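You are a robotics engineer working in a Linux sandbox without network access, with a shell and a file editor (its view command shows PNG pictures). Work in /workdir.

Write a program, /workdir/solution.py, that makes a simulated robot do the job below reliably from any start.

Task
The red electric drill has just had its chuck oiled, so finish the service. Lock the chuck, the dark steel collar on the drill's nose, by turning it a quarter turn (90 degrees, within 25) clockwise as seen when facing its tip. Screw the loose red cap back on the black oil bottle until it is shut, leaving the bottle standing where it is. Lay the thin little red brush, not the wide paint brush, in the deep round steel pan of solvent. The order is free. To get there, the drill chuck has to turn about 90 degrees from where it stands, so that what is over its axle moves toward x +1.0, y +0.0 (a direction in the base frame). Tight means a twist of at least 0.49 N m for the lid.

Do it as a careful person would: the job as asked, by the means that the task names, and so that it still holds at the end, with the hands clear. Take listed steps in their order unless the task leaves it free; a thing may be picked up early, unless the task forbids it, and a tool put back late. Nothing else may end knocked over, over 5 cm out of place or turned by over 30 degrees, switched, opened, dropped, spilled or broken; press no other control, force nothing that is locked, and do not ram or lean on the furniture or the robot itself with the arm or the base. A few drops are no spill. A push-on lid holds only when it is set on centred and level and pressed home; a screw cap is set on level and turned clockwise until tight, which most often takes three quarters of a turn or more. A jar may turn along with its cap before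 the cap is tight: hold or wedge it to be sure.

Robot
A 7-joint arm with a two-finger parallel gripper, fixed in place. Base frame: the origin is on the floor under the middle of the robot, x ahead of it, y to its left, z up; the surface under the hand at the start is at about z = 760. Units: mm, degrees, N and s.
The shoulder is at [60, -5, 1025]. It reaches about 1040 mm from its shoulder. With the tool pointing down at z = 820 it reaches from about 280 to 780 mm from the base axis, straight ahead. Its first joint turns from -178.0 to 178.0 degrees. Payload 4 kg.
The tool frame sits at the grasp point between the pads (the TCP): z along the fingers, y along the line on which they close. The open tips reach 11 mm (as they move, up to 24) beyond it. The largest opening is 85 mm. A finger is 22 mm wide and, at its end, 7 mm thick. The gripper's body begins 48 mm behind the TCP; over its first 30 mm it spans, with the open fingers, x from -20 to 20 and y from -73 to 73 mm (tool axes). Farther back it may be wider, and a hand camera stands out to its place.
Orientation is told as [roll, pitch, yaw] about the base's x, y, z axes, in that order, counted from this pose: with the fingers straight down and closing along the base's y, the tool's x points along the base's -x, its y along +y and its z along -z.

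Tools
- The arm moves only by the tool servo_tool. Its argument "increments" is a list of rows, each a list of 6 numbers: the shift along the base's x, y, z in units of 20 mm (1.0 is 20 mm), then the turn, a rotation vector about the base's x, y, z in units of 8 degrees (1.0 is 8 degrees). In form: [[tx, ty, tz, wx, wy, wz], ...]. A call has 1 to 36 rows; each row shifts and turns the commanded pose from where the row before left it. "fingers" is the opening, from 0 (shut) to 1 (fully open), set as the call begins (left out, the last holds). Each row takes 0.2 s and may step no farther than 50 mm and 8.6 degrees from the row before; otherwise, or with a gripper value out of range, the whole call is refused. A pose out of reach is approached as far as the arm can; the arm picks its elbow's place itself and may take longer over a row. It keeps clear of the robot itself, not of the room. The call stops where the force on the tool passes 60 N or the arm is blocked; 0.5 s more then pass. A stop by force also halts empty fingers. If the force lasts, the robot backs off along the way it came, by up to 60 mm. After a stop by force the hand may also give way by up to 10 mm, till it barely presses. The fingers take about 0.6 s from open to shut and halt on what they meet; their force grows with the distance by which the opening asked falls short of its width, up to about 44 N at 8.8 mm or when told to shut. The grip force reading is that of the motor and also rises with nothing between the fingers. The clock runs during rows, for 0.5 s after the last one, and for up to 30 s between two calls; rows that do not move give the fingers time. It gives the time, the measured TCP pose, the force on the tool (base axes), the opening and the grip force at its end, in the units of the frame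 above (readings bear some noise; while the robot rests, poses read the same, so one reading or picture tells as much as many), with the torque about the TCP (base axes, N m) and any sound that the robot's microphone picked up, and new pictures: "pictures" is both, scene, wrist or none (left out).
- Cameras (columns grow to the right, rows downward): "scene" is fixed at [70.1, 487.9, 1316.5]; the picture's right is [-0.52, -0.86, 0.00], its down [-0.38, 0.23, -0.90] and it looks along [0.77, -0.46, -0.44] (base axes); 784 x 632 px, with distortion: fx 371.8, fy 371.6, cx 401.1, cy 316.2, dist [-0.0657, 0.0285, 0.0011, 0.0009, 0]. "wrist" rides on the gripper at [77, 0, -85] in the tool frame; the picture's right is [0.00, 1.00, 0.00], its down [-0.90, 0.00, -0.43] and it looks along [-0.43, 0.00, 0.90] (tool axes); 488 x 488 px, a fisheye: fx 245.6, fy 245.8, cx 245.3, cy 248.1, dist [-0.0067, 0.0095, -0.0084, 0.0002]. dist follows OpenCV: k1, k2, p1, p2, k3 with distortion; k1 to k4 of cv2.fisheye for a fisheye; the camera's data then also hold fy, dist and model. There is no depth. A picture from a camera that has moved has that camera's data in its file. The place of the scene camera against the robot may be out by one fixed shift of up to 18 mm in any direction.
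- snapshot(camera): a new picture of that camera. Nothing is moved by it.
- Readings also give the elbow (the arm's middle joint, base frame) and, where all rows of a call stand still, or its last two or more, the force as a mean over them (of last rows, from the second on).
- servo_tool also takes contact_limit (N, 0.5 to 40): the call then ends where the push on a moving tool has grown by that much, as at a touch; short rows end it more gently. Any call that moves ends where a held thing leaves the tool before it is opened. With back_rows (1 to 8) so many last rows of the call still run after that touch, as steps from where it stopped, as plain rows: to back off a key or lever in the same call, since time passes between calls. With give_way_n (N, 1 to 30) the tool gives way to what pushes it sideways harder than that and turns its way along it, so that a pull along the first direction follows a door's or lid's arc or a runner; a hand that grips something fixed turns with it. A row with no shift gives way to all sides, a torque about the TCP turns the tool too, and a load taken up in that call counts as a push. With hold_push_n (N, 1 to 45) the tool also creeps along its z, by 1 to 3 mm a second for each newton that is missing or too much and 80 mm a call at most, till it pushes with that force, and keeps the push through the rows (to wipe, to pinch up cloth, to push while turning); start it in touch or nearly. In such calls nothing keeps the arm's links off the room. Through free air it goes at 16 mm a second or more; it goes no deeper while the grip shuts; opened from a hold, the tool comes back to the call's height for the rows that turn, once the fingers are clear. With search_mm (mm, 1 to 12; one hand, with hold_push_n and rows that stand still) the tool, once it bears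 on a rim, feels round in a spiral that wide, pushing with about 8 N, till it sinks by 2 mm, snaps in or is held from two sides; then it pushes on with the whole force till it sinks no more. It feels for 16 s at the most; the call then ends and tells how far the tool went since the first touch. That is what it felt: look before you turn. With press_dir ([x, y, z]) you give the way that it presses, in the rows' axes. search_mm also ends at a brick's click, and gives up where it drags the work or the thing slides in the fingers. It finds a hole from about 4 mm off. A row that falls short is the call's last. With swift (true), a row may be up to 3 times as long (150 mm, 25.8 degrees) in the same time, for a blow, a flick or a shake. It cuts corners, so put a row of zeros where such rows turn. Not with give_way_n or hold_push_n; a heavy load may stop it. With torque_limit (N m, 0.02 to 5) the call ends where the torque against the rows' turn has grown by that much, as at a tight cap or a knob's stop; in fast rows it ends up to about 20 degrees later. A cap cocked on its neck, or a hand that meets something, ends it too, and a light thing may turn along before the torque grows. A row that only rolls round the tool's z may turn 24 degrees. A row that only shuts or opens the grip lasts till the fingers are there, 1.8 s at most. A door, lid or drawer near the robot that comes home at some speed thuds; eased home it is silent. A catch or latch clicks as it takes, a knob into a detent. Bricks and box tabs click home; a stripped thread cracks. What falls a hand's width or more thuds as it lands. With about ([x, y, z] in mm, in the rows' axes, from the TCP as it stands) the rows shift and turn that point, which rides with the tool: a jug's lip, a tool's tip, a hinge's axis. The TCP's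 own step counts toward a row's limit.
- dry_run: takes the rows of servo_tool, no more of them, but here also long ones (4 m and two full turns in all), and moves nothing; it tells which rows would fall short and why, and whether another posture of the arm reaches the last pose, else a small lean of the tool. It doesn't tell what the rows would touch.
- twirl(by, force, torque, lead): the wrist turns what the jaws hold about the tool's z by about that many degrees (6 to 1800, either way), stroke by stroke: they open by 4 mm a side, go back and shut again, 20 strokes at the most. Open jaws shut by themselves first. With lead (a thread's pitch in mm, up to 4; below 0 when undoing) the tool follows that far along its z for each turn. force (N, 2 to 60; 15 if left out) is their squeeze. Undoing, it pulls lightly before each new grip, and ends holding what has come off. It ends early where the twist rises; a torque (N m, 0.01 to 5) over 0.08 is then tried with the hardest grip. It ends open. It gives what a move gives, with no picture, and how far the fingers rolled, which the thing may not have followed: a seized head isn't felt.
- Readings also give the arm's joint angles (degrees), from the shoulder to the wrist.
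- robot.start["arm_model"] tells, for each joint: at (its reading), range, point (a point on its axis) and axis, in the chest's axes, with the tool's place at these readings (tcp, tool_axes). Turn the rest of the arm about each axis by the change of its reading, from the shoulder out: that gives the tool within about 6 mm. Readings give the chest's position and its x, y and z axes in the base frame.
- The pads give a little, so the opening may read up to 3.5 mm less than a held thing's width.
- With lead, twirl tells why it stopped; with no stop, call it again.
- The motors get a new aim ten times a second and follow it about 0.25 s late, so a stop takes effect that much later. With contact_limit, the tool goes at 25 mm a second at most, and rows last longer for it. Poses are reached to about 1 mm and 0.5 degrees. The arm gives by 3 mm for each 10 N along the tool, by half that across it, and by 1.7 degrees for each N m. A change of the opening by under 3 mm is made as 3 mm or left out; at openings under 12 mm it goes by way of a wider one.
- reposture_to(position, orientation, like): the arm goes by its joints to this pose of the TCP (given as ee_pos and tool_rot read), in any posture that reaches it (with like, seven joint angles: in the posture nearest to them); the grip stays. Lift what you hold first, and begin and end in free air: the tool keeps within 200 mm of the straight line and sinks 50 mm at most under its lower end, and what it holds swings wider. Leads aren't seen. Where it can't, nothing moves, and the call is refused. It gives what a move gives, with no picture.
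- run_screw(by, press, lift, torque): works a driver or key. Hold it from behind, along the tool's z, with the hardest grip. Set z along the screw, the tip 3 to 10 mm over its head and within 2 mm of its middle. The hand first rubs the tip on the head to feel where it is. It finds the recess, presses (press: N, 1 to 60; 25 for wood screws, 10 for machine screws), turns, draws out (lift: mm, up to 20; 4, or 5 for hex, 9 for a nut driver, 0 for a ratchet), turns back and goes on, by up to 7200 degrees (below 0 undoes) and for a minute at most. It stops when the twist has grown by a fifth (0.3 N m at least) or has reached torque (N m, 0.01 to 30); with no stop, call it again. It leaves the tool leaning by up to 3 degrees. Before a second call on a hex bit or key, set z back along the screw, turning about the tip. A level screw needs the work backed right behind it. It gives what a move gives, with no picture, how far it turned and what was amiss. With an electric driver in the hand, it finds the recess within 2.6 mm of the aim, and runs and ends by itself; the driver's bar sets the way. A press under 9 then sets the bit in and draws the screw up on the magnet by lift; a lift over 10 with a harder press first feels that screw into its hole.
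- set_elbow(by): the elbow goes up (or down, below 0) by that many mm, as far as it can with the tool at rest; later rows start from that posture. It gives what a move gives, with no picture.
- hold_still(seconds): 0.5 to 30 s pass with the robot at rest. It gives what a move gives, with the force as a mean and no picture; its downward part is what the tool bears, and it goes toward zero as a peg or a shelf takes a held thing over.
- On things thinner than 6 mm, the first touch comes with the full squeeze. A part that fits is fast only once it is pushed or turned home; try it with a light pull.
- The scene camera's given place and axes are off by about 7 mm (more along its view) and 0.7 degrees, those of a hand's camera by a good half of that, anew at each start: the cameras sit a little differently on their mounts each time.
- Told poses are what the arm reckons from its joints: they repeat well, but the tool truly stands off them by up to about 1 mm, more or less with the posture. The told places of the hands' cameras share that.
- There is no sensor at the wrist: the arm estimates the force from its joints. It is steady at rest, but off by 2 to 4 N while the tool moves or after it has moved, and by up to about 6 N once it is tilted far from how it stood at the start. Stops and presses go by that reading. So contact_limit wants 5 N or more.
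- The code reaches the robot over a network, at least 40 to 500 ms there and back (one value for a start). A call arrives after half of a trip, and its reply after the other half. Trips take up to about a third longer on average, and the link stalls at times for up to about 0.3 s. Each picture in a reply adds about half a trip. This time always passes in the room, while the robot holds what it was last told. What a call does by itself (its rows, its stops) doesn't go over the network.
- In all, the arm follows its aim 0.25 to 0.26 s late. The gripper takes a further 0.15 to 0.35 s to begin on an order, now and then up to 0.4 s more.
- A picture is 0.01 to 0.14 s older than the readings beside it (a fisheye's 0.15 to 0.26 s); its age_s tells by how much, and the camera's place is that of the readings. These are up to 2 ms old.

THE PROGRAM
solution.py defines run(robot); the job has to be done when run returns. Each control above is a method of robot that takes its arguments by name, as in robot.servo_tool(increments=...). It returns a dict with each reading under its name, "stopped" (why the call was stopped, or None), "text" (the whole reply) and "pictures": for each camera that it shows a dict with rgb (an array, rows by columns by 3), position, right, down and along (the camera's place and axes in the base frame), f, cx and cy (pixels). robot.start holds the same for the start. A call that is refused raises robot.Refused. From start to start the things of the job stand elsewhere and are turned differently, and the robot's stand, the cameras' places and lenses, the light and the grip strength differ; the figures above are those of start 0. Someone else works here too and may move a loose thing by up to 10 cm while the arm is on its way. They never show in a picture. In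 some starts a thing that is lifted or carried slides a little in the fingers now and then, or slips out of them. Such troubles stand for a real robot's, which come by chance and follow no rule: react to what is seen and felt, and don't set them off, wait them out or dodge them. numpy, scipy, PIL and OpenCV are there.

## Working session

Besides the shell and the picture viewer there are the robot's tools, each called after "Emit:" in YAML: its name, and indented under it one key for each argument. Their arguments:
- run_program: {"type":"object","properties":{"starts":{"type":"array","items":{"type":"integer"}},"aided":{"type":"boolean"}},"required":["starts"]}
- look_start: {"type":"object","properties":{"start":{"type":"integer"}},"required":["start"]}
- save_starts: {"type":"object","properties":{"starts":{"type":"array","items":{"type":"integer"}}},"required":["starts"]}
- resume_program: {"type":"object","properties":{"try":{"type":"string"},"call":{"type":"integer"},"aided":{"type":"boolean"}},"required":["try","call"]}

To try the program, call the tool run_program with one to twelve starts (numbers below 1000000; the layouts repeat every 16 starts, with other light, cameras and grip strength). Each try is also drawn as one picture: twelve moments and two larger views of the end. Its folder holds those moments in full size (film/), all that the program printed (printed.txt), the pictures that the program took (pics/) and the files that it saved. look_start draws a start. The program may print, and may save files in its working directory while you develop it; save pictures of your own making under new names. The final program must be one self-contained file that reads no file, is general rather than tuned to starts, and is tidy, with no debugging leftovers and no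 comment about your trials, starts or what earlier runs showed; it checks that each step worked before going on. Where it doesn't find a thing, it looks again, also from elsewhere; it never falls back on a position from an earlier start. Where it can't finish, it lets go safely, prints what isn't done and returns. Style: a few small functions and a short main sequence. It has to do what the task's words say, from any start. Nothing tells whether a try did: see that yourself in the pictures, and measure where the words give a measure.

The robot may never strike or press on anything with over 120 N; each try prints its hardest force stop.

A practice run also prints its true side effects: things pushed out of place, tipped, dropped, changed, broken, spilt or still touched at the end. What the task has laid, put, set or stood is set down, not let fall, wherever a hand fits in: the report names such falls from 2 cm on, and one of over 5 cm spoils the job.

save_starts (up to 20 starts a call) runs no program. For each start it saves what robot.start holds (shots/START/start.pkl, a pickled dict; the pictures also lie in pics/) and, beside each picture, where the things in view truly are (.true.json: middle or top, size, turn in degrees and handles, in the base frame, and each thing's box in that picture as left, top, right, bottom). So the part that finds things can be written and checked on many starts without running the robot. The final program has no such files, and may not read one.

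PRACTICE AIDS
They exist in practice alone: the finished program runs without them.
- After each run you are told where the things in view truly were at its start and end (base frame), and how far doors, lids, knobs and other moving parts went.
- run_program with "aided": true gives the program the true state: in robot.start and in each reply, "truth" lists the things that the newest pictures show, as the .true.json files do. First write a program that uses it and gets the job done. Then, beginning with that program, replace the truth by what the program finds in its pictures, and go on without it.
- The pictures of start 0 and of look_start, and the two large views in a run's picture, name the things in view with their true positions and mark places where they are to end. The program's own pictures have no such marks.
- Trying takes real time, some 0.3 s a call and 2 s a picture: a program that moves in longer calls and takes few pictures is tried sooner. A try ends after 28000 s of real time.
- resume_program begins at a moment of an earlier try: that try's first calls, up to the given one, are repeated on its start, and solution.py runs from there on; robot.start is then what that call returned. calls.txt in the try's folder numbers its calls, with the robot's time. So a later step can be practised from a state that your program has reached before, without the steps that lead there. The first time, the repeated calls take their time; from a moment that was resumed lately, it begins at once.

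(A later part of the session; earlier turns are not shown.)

```bash
cd /workdir/dev; cat tasks.py
```

```text
# ---------------------------------------------------------------- the cap

def over(bench, place, height, yaw, back=30.0):
    """A pose above a place, drawn back so that the fingers do not hide it."""
    return Pose(at(place.p, bench.floor + height) + heading(yaw) * back, yaw)


def find_bottle(bench):
    """Look at the bottle from four sides; tell the middle of its top and whether the cap is on it."""
    for _ in range(3):
        expected, views = bench.where(BOTTLE), []
        middle = middle_yaw(expected.p)
        for roll in sorted((-135, -45, 45, 135), reverse=bench.arm.pose.yaw > middle):
            bench.travel(over(bench, expected, TRAVEL, middle + roll))
            views.append(bench.view())
        place = bench.spot(BOTTLE, views)
        crown = lathe((0, 6), (0, 12)) + place.p + UP * (CAP_SEAT + CAP_HEIGHT)
        capped = np.median([sample(view.red, view.project(crown)) for view in views]) > 0.35
        outline = (redder_inside, CAP_SHAPE) if capped else (any_edge, NECK_SHAPE)
        top, score = best_fit(lambda q, gap: outline_score([outline], views, q, gap=gap),
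                              place.p + UP * NECK_HEIGHT, (3, 3, 14 if capped else 5))
        LOG("top", capped, top.round(1), round(score, 2))
        if apart(place.p, expected.p) < 15 and apart(top, place.p) < 4 and score > 0.25:
            return top, capped
    raise Trouble("the bottle's top is not seen clearly")


def tip_grip(place, yaw, angle, height):
    """A grip on the cap with the finger tips, at some height, leant about the line between the fingers."""
    return Pose(place.p + UP * height, wrist_yaw(place.p, yaw), heading(yaw + 90) * angle).backed(16)


def move_cap(bench, place):
    """Carry the cap, whichever way up it lies, from afar or out of a corner."""
    options = [[tip_grip(place, yaw, angle, 14)] for angle in (0, 20, 40) for yaw in range(0, 360, 15)]
    grip = bench.roomiest(options, CAP_OPENING, besides(CAP), plenty=10)[0]
    LOG("move cap", round(grip.yaw - middle_yaw(place.p)), grip.lean.round(), round(bench.room([grip], CAP_OPENING, besides(CAP))))
    bench.reach_for(CAP, grip, PAN_HEIGHT)
    bench.clasp(CAP, 32, within=14)
    bench.carry(CAP_SHAPE + place.p)
    bench.clear_away(CAP)


def tip_cap(bench, place, yaws, heights):
    """Tip the cap by a quarter turn from each height of its middle to the next, or move it if room is short."""
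    arm, opening = bench.arm, 50
    options = [[tip_grip(place, yaw, angle, heights[0]) for angle in (0, -33, 25, 50)] for yaw in yaws]
    swing = bench.roomiest(options, opening, besides(CAP))
    yaw = swing[0].yaw
    LOG("tip", round(yaw - middle_yaw(place.p)), round(bench.room(swing, opening, besides(CAP))))
    if bench.room(swing, opening, besides(CAP)) < 15:
        move_cap(bench, place)
    arm.grip(opening)
    bench.travel(tip_grip(place, yaw, 0, 60))
    for before, after in zip(heights, heights[1:]):
        arm.move(tip_grip(place, yaw, -33, before), contact_limit=12)
        bench.clasp(CAP, 2 * CAP_RADIUS)
        arm.move(tip_grip(place, yaw, -33, 35), tip_grip(place, yaw, 50, 35), contact_limit=12)
        bench.lower(tip_grip(place, yaw, 50, after), beyond=3)
        arm.grip(opening)
    arm.move(tip_grip(place, yaw, 50, 60), tip_grip(place, yaw, 0, 60))


def on_its_side(place, view):
    """The place of the cap, with the direction of its axis, if it lies on its side; else None."""
    fit, score = best_fit(lambda q, gap: redder_inside(view, placed(CAP_ON_SIDE, at(q, place.p[2]), q[2]), gap),
                          (*place.p[:2], 0), (20, 20, 90))
    LOG("side", round(score, 2), round(redder_inside(view, CAP_SHAPE + place.p, 1.5), 2), fit.round())
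    return Place(at(fit, place.p[2]), fit[2]) if score > redder_inside(view, CAP_SHAPE + place.p, 1.5) else None


def upside_down(place, view):
    """Whether the cap shows its inside, which is darker than its rim."""
    middle, rim = (sample(view.colour, view.project(lathe(*[(CAP_HEIGHT, r) for r in radii]) + place.p))[..., 0]
                   for radii in ((5, 10), (17, 18, 19)))
    LOG("inside", round(np.median(middle) / np.percentile(rim, 75), 2))
    return np.median(middle) < 0.75 * np.percentile(rim, 75)


def cap_grips(bench, place):
    """The start, middle and end of the roomiest quarter turn of the open fingers round the cap."""
    p = place.p + UP * CAP_HOLD
    options = [[Pose(p, middle_yaw(p) + roll + part) for part in (0, 45, 90)] for roll in range(-150, 61, 15)]
    return bench.roomiest(options, CAP_OPENING, besides(CAP))


def find_cap(bench):
    """The cap's place, once it stands the right way up with room round it, as one that has fallen may not."""
    for _ in range(4):
        bench.arm.grip(CAP_OPENING)
        place, view = bench.look_at(CAP, lambda place: cap_grips(bench, place)[0].backed(75))
        side = on_its_side(place, view)
        if side:
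            tip_cap(bench, side, (side.yaw, side.yaw + 180), (CAP_RADIUS, CAP_HEIGHT / 2))
        elif upside_down(place, view):
            tip_cap(bench, place, range(0, 360, 20), (CAP_HEIGHT / 2, CAP_RADIUS, CAP_HEIGHT / 2))
        elif bench.room(cap_grips(bench, place), CAP_OPENING, [BOTTLE, CHUCK, PAN]) < 3:
            move_cap(bench, place)
        else:
            return place
    raise Trouble("the cap does not stand the right way up")


def take_cap(bench):
    """Grip the cap twice, a quarter turn apart, which centres it under the wrist."""
    arm, place = bench.arm, find_cap(bench)
    first, _, second = cap_grips(bench, place)
    bench.reach_for(CAP, first, 30)
    arm.settle(first)
    bench.clasp(CAP, 2 * CAP_RADIUS)
    arm.grip(CAP_OPENING)
    arm.move(second)
    arm.settle(second, within=0.3)
    bench.clasp(CAP, 2 * CAP_RADIUS)
    bench.carry(CAP_SHAPE + place.p)
    del bench.places[CAP.name]


def cap_in_hand(view):
    """Where the picture shows the middle of the held cap's rim, in the tool frame."""
    r, g, b = cv2.split(view.colour)
    red = r - np.maximum(g, b)
    red /= np.percentile(red, 99.5)

    def score(q, gap):
        steps, _ = edge_steps(view, red, view.tool.p + (CAP_SHAPE * [1, 1, -1] + q) @ view.tool.R.T, gap)
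        return np.mean(np.tanh(-2 * steps))

    rim, quality = best_fit(score, (0, 0, CAP_HOLD), (12, 2, 14))
    LOG("in hand", rim.round(1), round(quality, 2))
    if quality < 0.3:
        raise Trouble("the cap does not sit well in the fingers")
    return rim * [1, 0, 1]


def seat_cap(bench, seat, bias):
    """Dab the cap on the neck along a spiral until it sinks, allowing for any slide in the fingers."""
    arm = bench.arm
    bench.travel(seat.backed(CAP_HOLD + 36))
    for dab in range(DABS):
        rim = cap_in_hand(bench.view()) - bias
        LOG("seat", dab, rim.round(1), round(arm.pose.p[2] - rim[2] - seat.p[2], 1))
        if arm.pose.p[2] - rim[2] < seat.p[2] + 6:
            return
        seated = seat.moved(heading(137.5 * dab) * dab / 16 - seat.R @ rim)
        above = seated.backed(NECK_DEPTH + 4)
        clear = arm.pose.backed(max(above.p[2] - arm.pose.p[2], 0))
        arm.follow(clear, above, seated.backed(-4), step=3, contact_limit=6)
    raise Trouble("the cap does not go onto the neck")


def put_cap_on(bench, neck):
    take_cap(bench)
    bias = cap_in_hand(bench.view()) - UP * (bench.arm.pose.p[2] - bench.floor)
    yaw = middle_yaw(neck) + 135
    bench.travel(over(bench, bench.where(BOTTLE), TRAVEL, yaw))
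    view = bench.view()
    seen, score = best_fit(lambda q, gap: any_edge(view, NECK_SHAPE + at(q, neck[2]), gap), neck[:2], (6, 6))
    LOG("neck again", seen.round(1), round(score, 2))
    if score < 0.25 or apart(seen, neck) > 3:
        neck, _ = find_bottle(bench)
    seat_cap(bench, Pose(at(neck, bench.floor + CAP_SEAT), yaw), bias)
    bench.taken_at = None
    bench.let_go()


def grip_cap(bench, top, roll):
    pose = Pose(top + UP * (CAP_HOLD - 1), middle_yaw(top) + roll)
    bench.arm.grip(58)
    bench.reach_for(BOTTLE, pose, 45)
    bench.arm.settle(pose, within=0.4)
    bench.clasp(CAP, 2 * CAP_RADIUS)


def bottle_turn(bench):
    """How far the bottle, held by its cap, stands turned from how it stood at first."""
    view = bench.view()
    feet = [at(view.tool.p, bench.floor) + [x, y, 0] for x in (-3, 0, 3) for y in (-3, 0, 3)]
    score, angle = max((light_edge(view, placed(BOTTLE_SHAPE, foot, bench.bottle_yaw + angle), 3), angle)
                       for foot in feet for angle in range(-90, 90, 2))
    LOG("bottle turn", angle, round(score, 2))
    return angle


def screw_down(bench):
    """Turn the cap in brisk strokes, pressing the bottle to the bench, and undo any turn of the bottle.

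    The bottle's friction holds it until the cap is tight, so strokes that drag it along show that it is.
    """
    arm = bench.arm
    lowest = arm.pose.p[2] - 9
    turned = bottle_turn(bench)
    for _ in range(12):
        if bench.drags and abs(turned) > 5:
            arm.move(arm.pose.turned(UP * -turned, arm.pose.p))
            turned = bottle_turn(bench)
        if bench.drags >= DRAGS or arm.pose.yaw < middle_yaw(arm.pose.p) - 112 or arm.pose.p[2] < lowest:
            return
        arm.rest(4, hold_push_n=SCREW_PUSH)
        stopped = arm.servo([[0, 0, 0, 0, 0, -12]] * 4, hold_push_n=SCREW_PUSH, torque_limit=SCREW_TORQUE)
        if stopped and "torque" not in stopped:
            raise Trouble("screwing was cut short: " + stopped)
        arm.rest(6, hold_push_n=2)
        before, turned = turned, bottle_turn(bench)
        if stopped or turned < before - 15:
            bench.drags += 1


def shut_bottle(bench):
    for _ in range(8):
        top, capped = find_bottle(bench)
        yaw = bench.where(BOTTLE).yaw
        if not capped or bench.bottle_yaw is None:
            bench.bottle_yaw, bench.drags = yaw, 0
        if not capped:
            put_cap_on(bench, top)
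        elif top[2] > bench.floor + CAP_SEAT + 7:
            grip_cap(bench, top, 0)
            bench.carry(CAP_SHAPE + top)
            bench.clear_away(CAP)
        elif bench.drags < DRAGS or abs(wrap(yaw - bench.bottle_yaw, 180)) > 10:
            grip_cap(bench, top, -65 if bench.drags else 150)
            screw_down(bench)
            bench.let_go()
        else:
            return
    raise Trouble("the cap does not get tight")


# ---------------------------------------------------------------- the chuck

def chuck_pose(place, pitch, roll):
    """A grip on the chuck, leant towards the drill's body by pitch and rolled round its axle."""
    axle = heading(place.yaw)
    middle = place.p + UP * CHUCK_HEIGHT + axle * 3
    upright = Pose(middle, wrist_yaw(middle, place.yaw + 180), np.cross(UP, axle) * pitch)
    return upright.backed(10).turned(axle * roll, middle)


def plan_stroke(bench, place):
    """The pitch, first roll and sweep of a long stroke that is within reach and clear of the bottle."""
    def merit(stroke):
        pitch, first, sweep = stroke
        poses = [chuck_pose(place, pitch, first + sweep * part) for part in (0, 0.25, 0.5, 0.75, 1)]
        way = [poses[2].backed(back).moved(UP * rise) for back, rise in ((60, 0), (130, 0), (130, 60))]
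        room = bench.clearance(poses + way, CHUCK_OPENING, [BOTTLE, DRILL_BODY, PAN])
        overreach = max(max(pose.stretch() for pose in poses + way[:1]) - WRIST_REACH, 0)
        return min(room, 18) - 5 * overreach + 0.2 * sweep - 0.1 * pitch - 0.01 * abs(first + sweep / 2)

    return max([(pitch, first, sweep) for pitch in (0, 4, 8, 11) for sweep in (45, 30, 18)
                for first in range(-35, 36 - sweep, 5)], key=merit)


def lock_chuck(bench):
    arm = bench.arm

    def vantage(place):
        pitch, first, sweep = plan_stroke(bench, place)
        return chuck_pose(place, pitch, first + sweep / 2).backed(130)

    arm.grip(CHUCK_OPENING)
    place, _ = bench.look_at(CHUCK, vantage)
    pitch, first, sweep = plan_stroke(bench, place)
    LOG("stroke", pitch, first, sweep, round(bench.clearance([chuck_pose(place, pitch, first + sweep * k / 4) for k in range(5)], CHUCK_OPENING, [BOTTLE])))
    roll = first + sweep / 2

    def roll_to(goal, **options):
        rolls = np.linspace(roll, goal, int(abs(goal - roll) / 5) + 2)[1:]
        arm.move(*[chuck_pose(place, pitch, angle) for angle in rolls], **options)
        return goal

    arm.move(chuck_pose(place, pitch, roll).backed(45))
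    if bench.lower(chuck_pose(place, pitch, roll)) > 3:
        raise Trouble("something is in the way of the chuck")
    while bench.chuck_angle < 85:
        roll = roll_to(first)
        arm.settle(chuck_pose(place, pitch, roll))
        bench.clasp(CHUCK, 36)
        gripped = arm.pose.R
        try:
            roll = roll_to(first + min(sweep, 90 - bench.chuck_angle), torque_limit=0.6)
        finally:
            rolled = Rotation.from_matrix(arm.pose.R @ gripped.T).as_rotvec(degrees=True)
            bench.chuck_angle += rolled @ heading(place.yaw)
        LOG("chuck", round(bench.chuck_angle, 1))
        arm.grip(CHUCK_OPENING)
    roll_to(first + sweep / 2)
    arm.move(vantage(place).within_reach())
    if apart(bench.spot(CHUCK, [bench.view()]).p, place.p) > 10:
        raise Trouble("the drill has shifted")


# ---------------------------------------------------------------- the brush

def pan_grip(bench, pan):
    """The roomiest pose that lays the brush, if it is held, with its middle on the middle of the pan's floor."""
    overhang = bench.load[:, 0].mean() if bench.taken_at else 0.0
    yaws = middle_yaw(pan.p) + np.arange(-150, 151, 30)
    options = [[Pose(pan.p + UP * 28 + heading(yaw) * overhang, yaw)] for yaw in yaws]
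    return bench.roomiest(options, 30, [BOTTLE, CHUCK])[0]


def inspect_pan(bench):
    return bench.look_at(PAN, lambda pan: over(bench, pan, 150, pan_grip(bench, pan).yaw, back=40))


def brush_in_pan(bench):
    pan, view = inspect_pan(bench)
    return locate(BRUSH, [view], bench.floor + 5, around(pan.p, 50)) is not None


def brush_grip(bench, place, shift=0, lean=0):
    """The roomier way round of a pinch on the brush, with the finger tips on the bench."""
    p = place.p + heading(place.yaw) * shift + UP * 11 * np.sin(np.radians(abs(lean)))
    options = [[Pose(p, wrist_yaw(p, yaw), heading(place.yaw + 90) * lean).backed(finger_reach(BRUSH_OPENING))]
               for yaw in (place.yaw, place.yaw + 180)]
    return bench.roomiest(options, BRUSH_OPENING, besides(BRUSH))[0]


def find_brush(bench):
    """The brush's middle and the direction of its head."""
    handle, view = bench.look_at(BRUSH, lambda handle: brush_grip(bench, handle).backed(110))
    head = max((handle.yaw, handle.yaw + 180),
               key=lambda yaw: outline_score([(any_edge, BRUSH_HEAD)], [view], handle.p, yaw))
    return Place(handle.p + heading(head) * 20, head)


def take_brush(bench):
    """Pinch the brush where there is room, by a grip that has not failed before."""
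    arm = bench.arm
    arm.grip(BRUSH_OPENING)
    place = find_brush(bench)
    poses = {grip: brush_grip(bench, place, *grip) for grip in BRUSH_GRIPS + BRUSH_END_GRIPS}
    grip = max(poses, key=lambda grip: min(bench.room([poses[grip]], BRUSH_OPENING, besides(BRUSH)), 5)
               - 15 * bench.failed_grips.count(grip))
    LOG("brush grip", poses[grip].p.round(1), round(place.yaw), grip, [round(bench.room([pose], BRUSH_OPENING, besides(BRUSH))) for pose in poses.values()])
    bench.failed_grips.append(grip)
    bench.reach_for(BRUSH, poses[grip], PAN_HEIGHT, beyond=8)
    arm.move(arm.pose.moved(UP * 2.5))
    bench.clasp(BRUSH, 10, within=3 if grip in BRUSH_GRIPS else 7)
    bench.failed_grips.clear()
    bench.carry(place.p + np.outer(np.linspace(-BRUSH_HALF, BRUSH_HALF, 15), heading(place.yaw)))
    if grip in BRUSH_END_GRIPS:
        bench.clear_away(BRUSH)


def soak_brush(bench):
    arm = bench.arm
    if brush_in_pan(bench):
        return
    take_brush(bench)
    pan, _ = inspect_pan(bench)
    pose = pan_grip(bench, pan)
    bench.travel(pose.backed(PAN_HEIGHT + 5))
    if bench.lower(pose, beyond=8) > 10:
        raise Trouble("the brush does not get down to the pan's floor")
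    bench.taken_at = None
    arm.move(arm.pose.backed(1.5))
    bench.let_go()
    if not brush_in_pan(bench):
        raise Trouble("the brush is not in the pan")


# ---------------------------------------------------------------- the job

def succeeds(step, bench):
    try:
        step(bench)
        return True
    except (Trouble, bench.arm.robot.Refused) as trouble:
        print(f"{step.__name__}: {trouble}")
        LOG("TROUBLE", trouble)
        return False


def attempt(step, bench, tries=6):
    """Try a step until it has worked, letting go and looking over the bench afresh after each trouble."""
    for _ in range(tries):
        if succeeds(step, bench):
            return True
        succeeds(Bench.let_go, bench)
        succeeds(Bench.survey, bench)
    return False


def run(robot):
    bench = Bench(robot)
    jobs = {"the bottle is not shut": shut_bottle, "the chuck is not locked": lock_chuck,
            "the brush is not in the pan": soak_brush}
    undone = [lack for lack, step in jobs.items() if not attempt(step, bench)]
    succeeds(Bench.park, bench)
    print("Not done: " + "; ".join(undone) if undone else "The service is finished.")
```

```bash
cd /workdir/dev; cat x8.py debug.py lg; ls ../runs | tail -12; for r in 027_start1 027_start3; do echo $r; grep -v '^$' ../runs/$r/log.txt | head -60; done
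```

```text
_PANS={0:(620,-160),1:(587,-175),2:(578,-90),3:(572,-248),4:(661,-99),5:(553,-14),6:(744,14),7:(580,-60),8:(662,-55),9:(617,-120),10:(578,-175),11:(690,6),12:(538,-1),13:(652,-64),14:(644,-38),15:(677,-72)}
_seat, _run2, _inspect = seat_cap, run, inspect_pan
_BRUSH = (4, 7, 8, 11, 13, 15)
def _drop(bench):
    arm = bench.arm
    arm.grip(arm.width + 20); arm.rest(5); arm.follow(arm.pose.moved(UP * 40)); arm.grip(0); arm.rest(pictures="both")
    LOG("# dropped", [(t["name"], t["centre"], t["yaw"], t["tilt"]) for t in arm.reply.get("truth", []) if t["name"] in ("lid", "motor oil bottle", "small grease brush")])
    raise Trouble("dropped")
def seat_cap(bench, seat, bias):
    mode, arm = _S["mode"], bench.arm
    if _S.get("done") or mode in _BRUSH: return _seat(bench, seat, bias)
    _S["done"] = True
    if mode in (1, 9): bench.travel(seat.moved(np.array([0, 1.5, 0])).backed(CAP_HOLD + 36))
    if mode in (3, 10):
        bench.travel(seat.moved(np.array([2.0, 0, 0])).backed(CAP_HOLD + 36)); bench.lower(arm.pose.backed(-30)); arm.move(arm.pose.backed(1))
    if mode == 55:
        b = bench.places["bottle"]; bench.travel(Pose(at(b.p + heading(b.yaw + 90) * np.sign(heading(b.yaw + 90)[1]) * -62, bench.floor + 30), wrist_yaw(b.p, -90 + b.yaw % 180 + 180 * (b.yaw % 180 < 90))))
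    _drop(bench)
def inspect_pan(bench):
    mode = _S["mode"]
    if bench.taken_at and not _S.get("done") and mode in _BRUSH:
        _S["done"] = True
        pan, b = bench.places["pan"].p, bench.places["bottle"]
        if mode == 4: bench.travel(Pose(at(pan + [0, 150, 0], bench.floor + 150), bench.arm.pose.yaw))
        if mode == 7: bench.travel(Pose(at(pan + [-140, 0, 0], bench.floor + 80), -90))
        if mode == 13: bench.travel(Pose(at(pan + heading(135) * 145, bench.floor + 80), -135))
        if mode == 11: bench.travel(Pose(at(pan + heading(200) * 200, bench.floor + 40), -160))
        if mode in (8, 15):
            side = heading(b.yaw + 90) * -np.sign(heading(b.yaw + 90)[1])
            bench.travel(Pose(at(b.p + side * (55 if mode == 8 else 70), bench.floor + 225), wrist_yaw(b.p, b.yaw)))
        _drop(bench)
    return _inspect(bench)
def run(robot):
    pan = [t["centre"] for t in robot.start["truth"] if t["name"] == "parts wash pan"][0]
    _S["mode"] = min(_PANS, key=lambda k: apart(_PANS[k], pan))
    _run2(robot)


import pickle, time, traceback
_S = dict(t=0.0, f=None, meta=[], truth={})
def LOG(*a):
    _S["f"].write("%6.1f %s\n" % (_S["t"], " ".join(str(x) for x in a))); _S["f"].flush()
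class _Spy:
    def __init__(self, robot): self._r = robot; self.start = robot.start; self.Refused = robot.Refused; self.n = 0; self.last = None
    def __getattr__(self, name):
        def call(**k):
            self.n += 1
            r = getattr(self._r, name)(**k)
            for t in r.get("truth", []) or []: _S["truth"][t["name"]] = t
            if name == "snapshot":
                pic = r["pictures"][k["camera"]]
                _S["meta"].append(dict(n=self.n, pic={a: b for a, b in pic.items() if a != "rgb"}, jpg=cv2.imencode(".png", pic["rgb"])[1], reply=self.last, truth=dict(_S["truth"])))
                T = {t["name"]: t for t in r.get("truth", []) or []}
                LOG("  [%d] pic %d" % (self.n, len(_S["meta"]) - 1), *["%s%s/%s" % (n.split()[-1], [int(c) for c in T[n]["centre"]], T[n].get("yaw", T[n].get("now"))) for n in ("motor oil bottle", "lid", "drill chuck", "small grease brush", "parts wash pan") if n in T])
                return r
            self.last = {a: b for a, b in r.items() if a not in ("pictures", "truth")}
            _S["t"] = r["time_s"]
            o = {a: (round(b, 2) if isinstance(b, float) else b) for a, b in k.items() if a != "increments"}
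            extra = r["text"].split("sound")[1][:60].replace("\n", " ") if "sound" in r["text"] else ""
            LOG("  [%d]" % self.n, len(k.get("increments", [])), o or "", "p", r["ee_pos"], r["tool_rot"], "F", r["contact_force"], "Tz", r["torque"][2], "w", r["width"], "g", r["gripper_force"], "j7", r["joint angles"][6], (r["stopped"] or "")[:70], extra)
            return r
        return call
_run = run
def run(robot):
    _S["f"] = open("log.txt", "w")
    try:
        _run(_Spy(robot))
    except Exception:
        LOG(traceback.format_exc()); raise
    finally:
        pickle.dump(_S["meta"], open("meta.pkl", "wb"))
#!/bin/bash
grep -v '^ *[0-9.]* *  \[[0-9]*\] [0-9]' /workdir/runs/$1/log.txt | cut -c1-${2:-200}
026_start4
026_start5
026_start6
026_start7
027_start1
027_start13
027_start2
027_start3
027_start4
027_start7
027_start8
027_start9
027_start1
   3.3   [1] 0 {'position': [520, 120, 1100.0], 'orientation': [0, 0, -15], 'like': [15, 25, 0, 65, 0, 90, 150]} p [520.3, 119.4, 1100.4] [-0.3, 0.1, -14.9] F [0.6, -0.2, 1.0] Tz 0.1 w 85.1 g 0.1 j7 150.4  
   4.7   [2] 3  p [519.7, 120.6, 1099.9] [0.4, 0.0, -14.9] F [0.8, -1.1, -0.8] Tz 0.07 w 85.1 g 0.0 j7 150.7  
   5.8   [3] 1  p [519.7, 120.5, 1099.7] [0.4, 0.0, -14.9] F [0.8, -1.0, -0.8] Tz 0.07 w 85.1 g 0.1 j7 150.7  
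   5.8   [4] pic 0 bottle[615, 203, 871]/-27.0 lid[420, 380, 771]/-90.0 chuck[650, 381, 793]/-0.0 brush[403, 273, 765]/-178.0 pan[587, -175, 798]/-27.0
  10.2   [5] 15  p [479.6, 29.6, 1099.9] [-0.1, 25.0, -90.4] F [0.5, 1.8, -1.1] Tz 0.02 w 85.1 g 0.0 j7 108.8  
  11.3   [6] 1  p [479.7, 29.7, 1099.9] [-0.1, 24.9, -90.3] F [0.4, 1.7, -1.2] Tz 0.0 w 85.1 g 0.0 j7 108.8  
  11.3   [7] pic 1 bottle[615, 203, 871]/-27.0 chuck[650, 381, 793]/-0.0 brush[403, 273, 765]/-178.0 pan[587, -175, 798]/-27.0
  15.2   [8] 12  p [439.3, 330.2, 1129.5] [-0.1, -0.1, -139.7] F [2.2, -0.1, 0.8] Tz 0.06 w 85.1 g 0.0 j7 2.6  
  16.2   [9] 1  p [439.3, 329.7, 1129.8] [-0.2, 0.0, -139.7] F [1.7, -0.7, 0.8] Tz 0.08 w 85.1 g 0.1 j7 2.7  
  16.2   [10] pic 2 bottle[615, 203, 871]/-27.0 lid[420, 380, 771]/-90.0 chuck[650, 381, 793]/-0.0 brush[403, 273, 765]/-178.0 pan[587, -175, 798]/-27.0
  19.7   [11] 10  p [459.7, 99.8, 1140.4] [1.8, 21.9, -175.0] F [2.6, 1.6, -0.5] Tz 0.02 w 85.1 g 0.0 j7 -17.2  
  20.8   [12] 1  p [459.7, 100.2, 1140.2] [1.9, 21.9, -174.9] F [2.6, 1.5, -0.6] Tz 0.02 w 85.1 g 0.0 j7 -17.3  
  20.8   [13] pic 3 bottle[615, 203, 871]/-27.0 chuck[650, 381, 793]/-0.0 brush[403, 273, 765]/-178.0 pan[587, -175, 798]/-27.0
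  24.2   [14] 10  p [479.9, -160.2, 1129.0] [0.1, -0.1, 160.0] F [2.1, -1.3, -0.3] Tz -0.04 w 85.1 g 0.0 j7 14.2  
  25.3   [15] 1  p [479.9, -159.7, 1129.1] [0.1, -0.1, 160.1] F [2.1, -1.3, -0.3] Tz -0.04 w 85.1 g 0.0 j7 14.2  
  25.3   [16] pic 4 bottle[615, 203, 871]/-27.0 chuck[650, 381, 793]/-0.0 brush[403, 273, 765]/-178.0 pan[587, -175, 798]/-27.0
  29.6   [17] 14  p [519.5, 219.9, 1100.1] [0.2, 20.1, 90.0] F [2.0, 0.7, 0.9] Tz -0.13 w 85.1 g 0.1 j7 -101.6  
  30.7   [18] 1  p [519.5, 219.6, 1100.3] [0.3, 20.0, 90.0] F [1.9, 0.7, 0.9] Tz -0.11 w 85.1 g 0.1 j7 -101.5  
  30.7   [19] pic 5 bottle[615, 203, 871]/-27.0 lid[420, 380, 771]/-90.0 chuck[650, 381, 793]/-0.0 brush[403, 273, 765]/-178.0 pan[587, -175, 798]/-27.0
  30.7 calibrated [-2.8  0.6 -1.3 -0.2  0.2 -0. ] 759.0 779
  30.7 locate bottle 6 [615.2 204.  152.4] 0.68 0.44
  30.7 locate cap 6 [4.201e+02 3.822e+02 4.000e-01] 0.94 0.43
  30.7 locate chuck 6 [650.9 384.6  89.5] 0.77 0.23
  30.7 locate pan 6 [ 5.882e+02 -1.751e+02  3.000e-01] 0.88 0.37
  30.7 locate brush 6 [424.4 275.3   2.3] 0.78 0.34
  48.2   [20] 8  p [627.9, 230.0, 1034.3] [-0.4, -0.1, 65.2] F [2.1, -0.1, -1.7] Tz 0.04 w 85.1 g 0.1 j7 -120.9  
  49.2   [21] 1  p [627.6, 230.1, 1034.7] [-0.4, -0.1, 65.2] F [2.1, -0.9, -1.1] Tz 0.04 w 85.1 g 0.0 j7 -120.9  
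  49.2   [22] pic 6 bottle[615, 203, 871]/-27.0 lid[420, 380, 771]/-90.0 chuck[650, 381, 793]/-0.0 brush[403, 273, 765]/-178.0 pan[587, -175, 798]/-27.0
  53.5   [23] 14  p [588.4, 217.6, 1033.2] [0.0, 0.2, 155.3] F [1.6, 0.9, 1.0] Tz -0.09 w 85.1 g 0.1 j7 -34.0  
  54.5   [24] 1  p [588.5, 217.7, 1033.2] [0.0, 0.1, 155.2] F [1.6, 0.8, 1.0] Tz -0.09 w 85.1 g 0.1 j7 -34.1  
  54.5   [25] pic 7 bottle[615, 203, 871]/-27.0 lid[420, 380, 771]/-90.0 chuck[650, 381, 793]/-0.0 brush[403, 273, 765]/-178.0 pan[587, -175, 798]/-27.0
  58.8   [26] 14  p [602.8, 176.7, 1034.9] [0.3, 0.1, -114.9] F [1.6, 0.0, -0.1] Tz 0.03 w 85.1 g 0.0 j7 53.6  
  59.9   [27] 1  p [602.8, 176.8, 1034.9] [0.3, 0.1, -115.0] F [1.6, 0.0, 0.0] Tz 0.02 w 85.1 g 0.0 j7 53.5  
  59.9   [28] pic 8 bottle[615, 203, 871]/-27.0 lid[420, 380, 771]/-90.0 chuck[650, 381, 793]/-0.0 brush[403, 273, 765]/-178.0 pan[587, -175, 798]/-27.0
  64.1   [29] 14  p [641.9, 191.1, 1033.4] [-0.3, -0.1, -24.8] F [2.6, 0.5, 0.3] Tz 0.09 w 85.1 g 0.1 j7 136.1  
  65.1   [30] 1  p [641.8, 191.2, 1033.6] [-0.2, -0.1, -24.9] F [2.6, 0.4, 0.4] Tz 0.1 w 85.1 g 0.1 j7 136.1  
  65.1   [31] pic 9 bottle[615, 203, 871]/-27.0 lid[420, 380, 771]/-90.0 chuck[650, 381, 793]/-0.0 brush[403, 273, 765]/-178.0 pan[587, -175, 798]/-27.0
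  65.1 locate bottle 4 [615.3 204.1 152.6] 0.77 0.51
  65.1 top False [615.3 203.6 971.8] 0.63
  68.8   [32] 1 {'fingers': 0.73} p [641.8, 191.2, 1033.5] [-0.2, -0.1, -24.9] F [2.6, 0.5, 0.4] Tz 0.11 w 61.9 g 0.1 j7 136.1  
  72.7   [33] 15  p [420.9, 381.6, 859.4] [-0.1, 0.0, -73.1] F [0.4, 1.3, 0.8] Tz 0.0 w 62.3 g 0.0 j7 64.4  
  73.8   [34] 1  p [421.0, 381.4, 859.8] [-0.1, 0.0, -73.1] F [0.0, 1.9, 0.2] Tz 0.02 w 61.9 g 0.1 j7 64.5  
  73.8   [35] pic 10 bottle[615, 203, 871]/-27.0 lid[420, 380, 771]/-90.0 chuck[650, 381, 793]/-0.0 brush[403, 273, 765]/-178.0 pan[587, -175, 798]/-27.0
  73.8 locate cap 1 [420.2 380.6   1.4] 0.77 0.55
  73.8 side 0.33 0.55 [419. 384.  91.]
  73.8 inside 0.97
  76.6   [36] 5  p [420.6, 380.8, 814.4] [0.2, 0.2, -73.6] F [0.0, -0.2, 2.2] Tz 0.23 w 61.9 g 0.1 j7 63.8  
  79.5   [37] 10 {'contact_limit': 6} p [419.7, 381.0, 784.2] [-0.3, 0.0, -73.1] F [2.4, 0.2, 0.2] Tz 0.13 w 61.9 g 0.0 j7 64.3  
  80.5   [38] 1  p [420.9, 380.7, 784.6] [0.4, -0.3, -73.6] F [0.4, 0.4, -0.6] Tz -0.03 w 61.9 g 0.0 j7 63.4  
  81.7   [39] 1  p [419.4, 380.7, 784.9] [-0.3, 0.1, -73.6] F [0.9, -1.0, 0.8] Tz -0.01 w 61.9 g 0.1 j7 63.9  
  82.9   [40] 1  p [420.8, 380.2, 784.3] [0.2, 0.2, -73.1] F [2.4, 0.7, -1.9] Tz 0.06 w 61.9 g 0.0 j7 64.3  
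  83.9   [41] 1  p [420.3, 381.0, 784.5] [-0.3, 0.1, -73.6] F [-1.0, 1.0, -0.5] Tz -0.03 w 61.9 g 0.1 j7 63.9  
  85.0   [42] 1  p [419.8, 380.4, 784.3] [0.3, -0.3, -73.6] F [-1.1, 0.2, 0.5] Tz -0.01 w 61.9 g 0.1 j7 63.3  
  87.1   [43] 1 {'fingers': 0.0} p [420.2, 380.2, 784.4] [0.3, -0.3, -73.6] F [-1.0, 0.0, 0.3] Tz -0.02 w 39.5 g 39.7 j7 63.3  
  88.6   [44] 1 {'fingers': 0.73} p [420.2, 380.2, 784.5] [0.3, -0.3, -73.6] F [-1.1, 0.0, 0.4] Tz -0.03 w 62.3 g 0.0 j7 63.3  
  91.8   [45] 12  p [420.0, 380.0, 784.0] [-0.2, 0.1, 16.8] F [1.0, -2.7, -0.5] Tz 0.14 w 62.3 g 0.0 j7 135.0  
  92.9   [46] 1  p [420.4, 381.7, 784.6] [-0.2, 0.0, 16.6] F [1.5, -1.2, 0.9] Tz 0.0 w 62.3 g 0.1 j7 134.8  
  93.9   [47] 1  p [419.7, 379.9, 784.5] [0.3, 0.1, 16.7] F [1.3, -1.0, 0.5] Tz 0.03 w 62.3 g 0.0 j7 135.2  
  95.0   [48] 1  p [420.9, 380.7, 784.7] [-0.2, 0.0, 16.1] F [0.5, 0.3, -1.2] Tz 0.02 w 62.3 g 0.1 j7 134.4  
  96.0   [49] 1  p [419.0, 380.6, 784.8] [0.4, 0.1, 17.1] F [1.3, 0.0, 1.4] Tz -0.06 w 62.3 g 0.0 j7 135.4  
027_start3
   1.8   [1] 0 {'position': [520, 120, 1100.0], 'orientation': [0, 0, -15], 'like': [15, 25, 0, 65, 0, 90, 150]} p [520.3, 120.0, 1099.5] [-0.1, 0.1, -15.2] F [-2.1, 0.4, 2.0] Tz -0.12 w 85.2 g 0.0 j7 149.4  
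   3.0   [2] 3  p [520.0, 120.2, 1100.9] [0.0, -0.1, -14.6] F [-1.2, 0.2, 1.4] Tz -0.06 w 85.2 g 0.0 j7 150.0  
   3.9   [3] 1  p [520.0, 120.2, 1100.7] [0.0, -0.1, -14.6] F [-1.2, 0.1, 1.5] Tz -0.05 w 85.2 g 0.1 j7 149.9  
   3.9   [4] pic 0 bottle[602, 206, 871]/85.0 lid[420, 330, 771]/-90.0 chuck[650, 331, 793]/-0.0 brush[626, 49, 765]/-168.0 pan[572, -248, 798]/174.0
   8.0   [5] 15  p [479.0, 30.4, 1099.4] [-0.1, 25.2, -90.0] F [-1.7, 1.2, -0.6] Tz -0.08 w 85.2 g 0.0 j7 108.6  
   8.8   [6] 1  p [479.2, 30.5, 1099.4] [0.0, 25.2, -90.4] F [-1.4, 1.8, 0.5] Tz 0.01 w 85.2 g 0.0 j7 108.3  
   8.8   [7] pic 1 bottle[602, 206, 871]/85.0 lid[420, 330, 771]/-90.0 chuck[650, 331, 793]/-0.0 brush[626, 49, 765]/-168.0 pan[572, -248, 798]/174.0
  12.3   [8] 12  p [439.6, 330.0, 1130.4] [0.0, -0.4, -139.8] F [-0.2, 0.4, 1.2] Tz -0.09 w 85.2 g 0.1 j7 2.5  
  13.2   [9] 1  p [440.0, 329.6, 1130.3] [-0.1, -0.3, -139.8] F [-0.2, 0.1, 1.2] Tz -0.07 w 85.2 g 0.1 j7 2.6  
  13.2   [10] pic 2 bottle[602, 206, 871]/85.0 lid[420, 330, 771]/-90.0 chuck[650, 331, 793]/-0.0 brush[626, 49, 765]/-168.0 pan[572, -248, 798]/174.0
  16.3   [11] 10  p [459.9, 99.2, 1139.5] [1.8, 21.9, -174.9] F [-0.6, 0.9, -0.3] Tz -0.24 w 85.2 g 0.0 j7 -17.0  
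  17.1   [12] 1  p [459.9, 99.7, 1139.3] [1.9, 21.8, -174.8] F [-0.5, 0.9, -0.1] Tz -0.23 w 85.2 g 0.0 j7 -17.0  
  17.1   [13] pic 3 bottle[602, 206, 871]/85.0 lid[420, 330, 771]/-90.0 chuck[650, 331, 793]/-0.0 brush[626, 49, 765]/-168.0 pan[572, -248, 798]/174.0
  20.2   [14] 10  p [480.0, -159.8, 1129.8] [-0.1, 0.1, 160.3] F [-0.4, 1.7, 0.3] Tz -0.07 w 85.2 g 0.0 j7 14.6  
  21.1   [15] 1  p [479.9, -159.7, 1129.8] [-0.1, 0.1, 160.4] F [-0.3, 1.8, 0.4] Tz -0.08 w 85.2 g 0.1 j7 14.6  
  21.1   [16] pic 4 bottle[602, 206, 871]/85.0 chuck[650, 331, 793]/-0.0 brush[626, 49, 765]/-168.0 pan[572, -248, 798]/174.0
  25.1   [17] 14  p [519.7, 219.6, 1099.6] [-0.1, 20.2, 89.8] F [0.4, 0.2, 0.7] Tz -0.14 w 85.2 g 0.1 j7 -101.6  
  25.9   [18] 1  p [519.7, 219.3, 1099.8] [-0.1, 20.2, 89.8] F [0.6, 0.3, 0.7] Tz -0.14 w 85.2 g 0.1 j7 -101.6  
  25.9   [19] pic 5 bottle[602, 206, 871]/85.0 lid[420, 330, 771]/-90.0 chuck[650, 331, 793]/-0.0 brush[626, 49, 765]/-168.0 pan[572, -248, 798]/174.0
  25.9 calibrated [-0.6  5.   1.1  0.1 -0.2  0.1] 758.8 768
  25.9 locate bottle 6 [600.9 206.9  85.4] 0.65 0.5
  25.9 locate cap 6 [ 4.192e+02  3.309e+02 -3.000e-01] 0.94 0.46
  25.9 locate chuck 6 [648.8 335.2  89.5] 0.77 0.24
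  25.9 locate pan 6 [ 572.3 -247.5   -0.8] 0.86 0.33
  25.9 locate brush 6 [645.8  54.5  12.2] 0.77 0.43
  42.8   [20] 8  p [613.6, 234.3, 1034.5] [0.4, 0.0, 65.8] F [-0.4, 0.9, 0.2] Tz 0.0 w 85.2 g 0.1 j7 -119.9  
  43.7   [21] 1  p [613.6, 234.3, 1034.6] [0.3, 0.0, 65.9] F [-0.5, 0.9, 0.2] Tz -0.01 w 85.2 g 0.1 j7 -119.8  
  43.7   [22] pic 6 bottle[602, 206, 871]/85.0 lid[420, 330, 771]/-90.0 chuck[650, 331, 793]/-0.0 brush[626, 49, 765]/-168.0 pan[572, -248, 798]/174.0
  47.5   [23] 14  p [574.0, 218.7, 1033.5] [0.0, 0.0, 156.1] F [0.1, 1.3, 0.2] Tz -0.04 w 85.2 g 0.0 j7 -33.0  
  48.4   [24] 1  p [574.0, 218.5, 1033.1] [0.0, 0.0, 156.0] F [0.1, 1.1, 0.2] Tz -0.05 w 85.2 g 0.0 j7 -33.1  
  48.4   [25] pic 7 bottle[602, 206, 871]/85.0 lid[420, 330, 771]/-90.0 chuck[650, 331, 793]/-0.0 brush[626, 49, 765]/-168.0 pan[572, -248, 798]/174.0
  52.3   [26] 14  p [588.9, 180.3, 1034.6] [0.2, 0.0, -114.2] F [-1.2, -0.1, 1.3] Tz -0.14 w 85.2 g 0.0 j7 53.2  
  53.2   [27] 1  p [588.8, 180.2, 1033.6] [0.1, 0.0, -114.3] F [-1.1, -0.4, 1.0] Tz -0.13 w 85.2 g 0.1 j7 53.1  
  53.2   [28] pic 8 bottle[602, 206, 871]/85.0 lid[420, 330, 771]/-90.0 chuck[650, 331, 793]/-0.0 brush[626, 49, 765]/-168.0 pan[572, -248, 798]/174.0
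  57.1   [29] 14  p [627.7, 194.6, 1034.0] [0.0, -0.2, -24.0] F [-0.7, -0.3, 0.8] Tz 0.05 w 85.2 g 0.0 j7 136.3  
  58.1   [30] 1  p [627.8, 194.6, 1034.1] [0.0, -0.2, -24.1] F [-0.3, -0.4, 0.7] Tz 0.02 w 85.2 g 0.0 j7 136.2  
  58.1   [31] pic 9 bottle[602, 206, 871]/85.0 lid[420, 330, 771]/-90.0 chuck[650, 331, 793]/-0.0 brush[626, 49, 765]/-168.0 pan[572, -248, 798]/174.0
  58.1 locate bottle 4 [601.6 206.5  85.1] 0.78 0.52
  58.1 top False [601.9 206.2 973.3] 0.65
  61.5   [32] 1 {'fingers': 0.73} p [627.8, 194.6, 1034.2] [0.0, -0.2, -24.1] F [-0.3, -0.3, 0.7] Tz 0.02 w 62.4 g 0.1 j7 136.2  
  65.0   [33] 14  p [419.7, 330.5, 859.7] [-0.1, 0.0, -77.4] F [0.2, 0.6, 0.9] Tz -0.02 w 62.4 g 0.1 j7 63.8  
  65.8   [34] 1  p [419.4, 330.3, 859.8] [-0.1, 0.0, -77.4] F [0.2, 0.2, 0.6] Tz 0.02 w 62.4 g 0.0 j7 63.8  
  65.8   [35] pic 10 bottle[602, 206, 871]/85.0 lid[420, 330, 771]/-90.0 chuck[650, 331, 793]/-0.0 brush[626, 49, 765]/-168.0 pan[572, -248, 798]/174.0
  65.8 locate cap 1 [419.7 329.1   0. ] 0.77 0.58
  65.8 side 0.32 0.58 [419. 332.  87.]
  65.8 inside 0.97
  68.2   [36] 5  p [419.8, 329.7, 813.3] [-0.1, -0.1, -77.4] F [0.1, 0.4, 0.7] Tz -0.02 w 62.4 g 0.1 j7 63.6  
  70.9   [37] 10 {'contact_limit': 6} p [419.5, 328.8, 785.2] [-0.1, -0.1, -77.4] F [-0.5, 0.4, 1.3] Tz -0.06 w 62.4 g 0.0 j7 64.4  
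  71.8   [38] 1  p [419.6, 328.9, 784.2] [-0.1, -0.1, -77.4] F [-0.5, 1.1, 1.8] Tz -0.03 w 62.1 g 0.0 j7 64.4  
  73.6   [39] 1 {'fingers': 0.0} p [419.7, 329.2, 784.4] [0.2, 0.4, -77.7] F [-0.7, 0.2, 1.3] Tz -0.22 w 39.6 g 42.6 j7 64.4  
  74.8   [40] 1 {'fingers': 0.73} p [419.7, 329.2, 784.4] [0.2, 0.4, -77.7] F [-0.9, -0.1, 1.2] Tz -0.2 w 62.4 g 0.0 j7 64.4  
  77.9   [41] 12  p [420.0, 328.4, 784.1] [-0.2, -0.2, 12.5] F [0.3, 0.4, 0.6] Tz -0.17 w 62.4 g 0.1 j7 131.9  
  78.8   [42] 1  p [419.7, 329.6, 784.4] [0.2, -0.2, 12.4] F [0.8, -0.6, 0.0] Tz -0.19 w 62.4 g 0.1 j7 132.1  
  79.6   [43] 1  p [419.9, 328.7, 784.5] [0.2, 0.3, 12.4] F [-0.1, 0.4, 1.1] Tz -0.15 w 62.4 g 0.1 j7 132.5  
  80.5   [44] 1  p [419.6, 329.8, 784.9] [-0.3, 0.2, 12.4] F [0.2, 0.5, 0.3] Tz 0.0 w 62.4 g 0.0 j7 132.0  
  81.4   [45] 1  p [419.6, 328.7, 783.5] [-0.3, -0.3, 12.4] F [-0.6, 1.0, 0.4] Tz 0.11 w 62.4 g 0.0 j7 131.6  
  82.2   [46] 1  p [419.2, 329.2, 784.6] [0.2, -0.2, 12.4] F [-1.1, 0.3, 0.2] Tz -0.18 w 62.4 g 0.1 j7 132.0  
  83.5   [47] 1 {'fingers': 0.0} p [419.2, 329.1, 784.6] [0.2, -0.2, 12.4] F [-1.2, 0.5, 0.4] Tz -0.18 w 38.7 g 42.6 j7 132.0  
  84.4   [48] 1  p [419.2, 329.1, 784.6] [0.2, -0.2, 12.4] F [-1.2, 0.4, 0.3] Tz -0.19 w 38.7 g 42.9 j7 132.0  
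  84.4   [49] pic 11 bottle[602, 206, 871]/85.0 lid[420, 330, 771]/-90.0 chuck[650, 331, 793]/-0.0 brush[626, 49, 765]/-168.0 pan[572, -248, 798]/174.0
```

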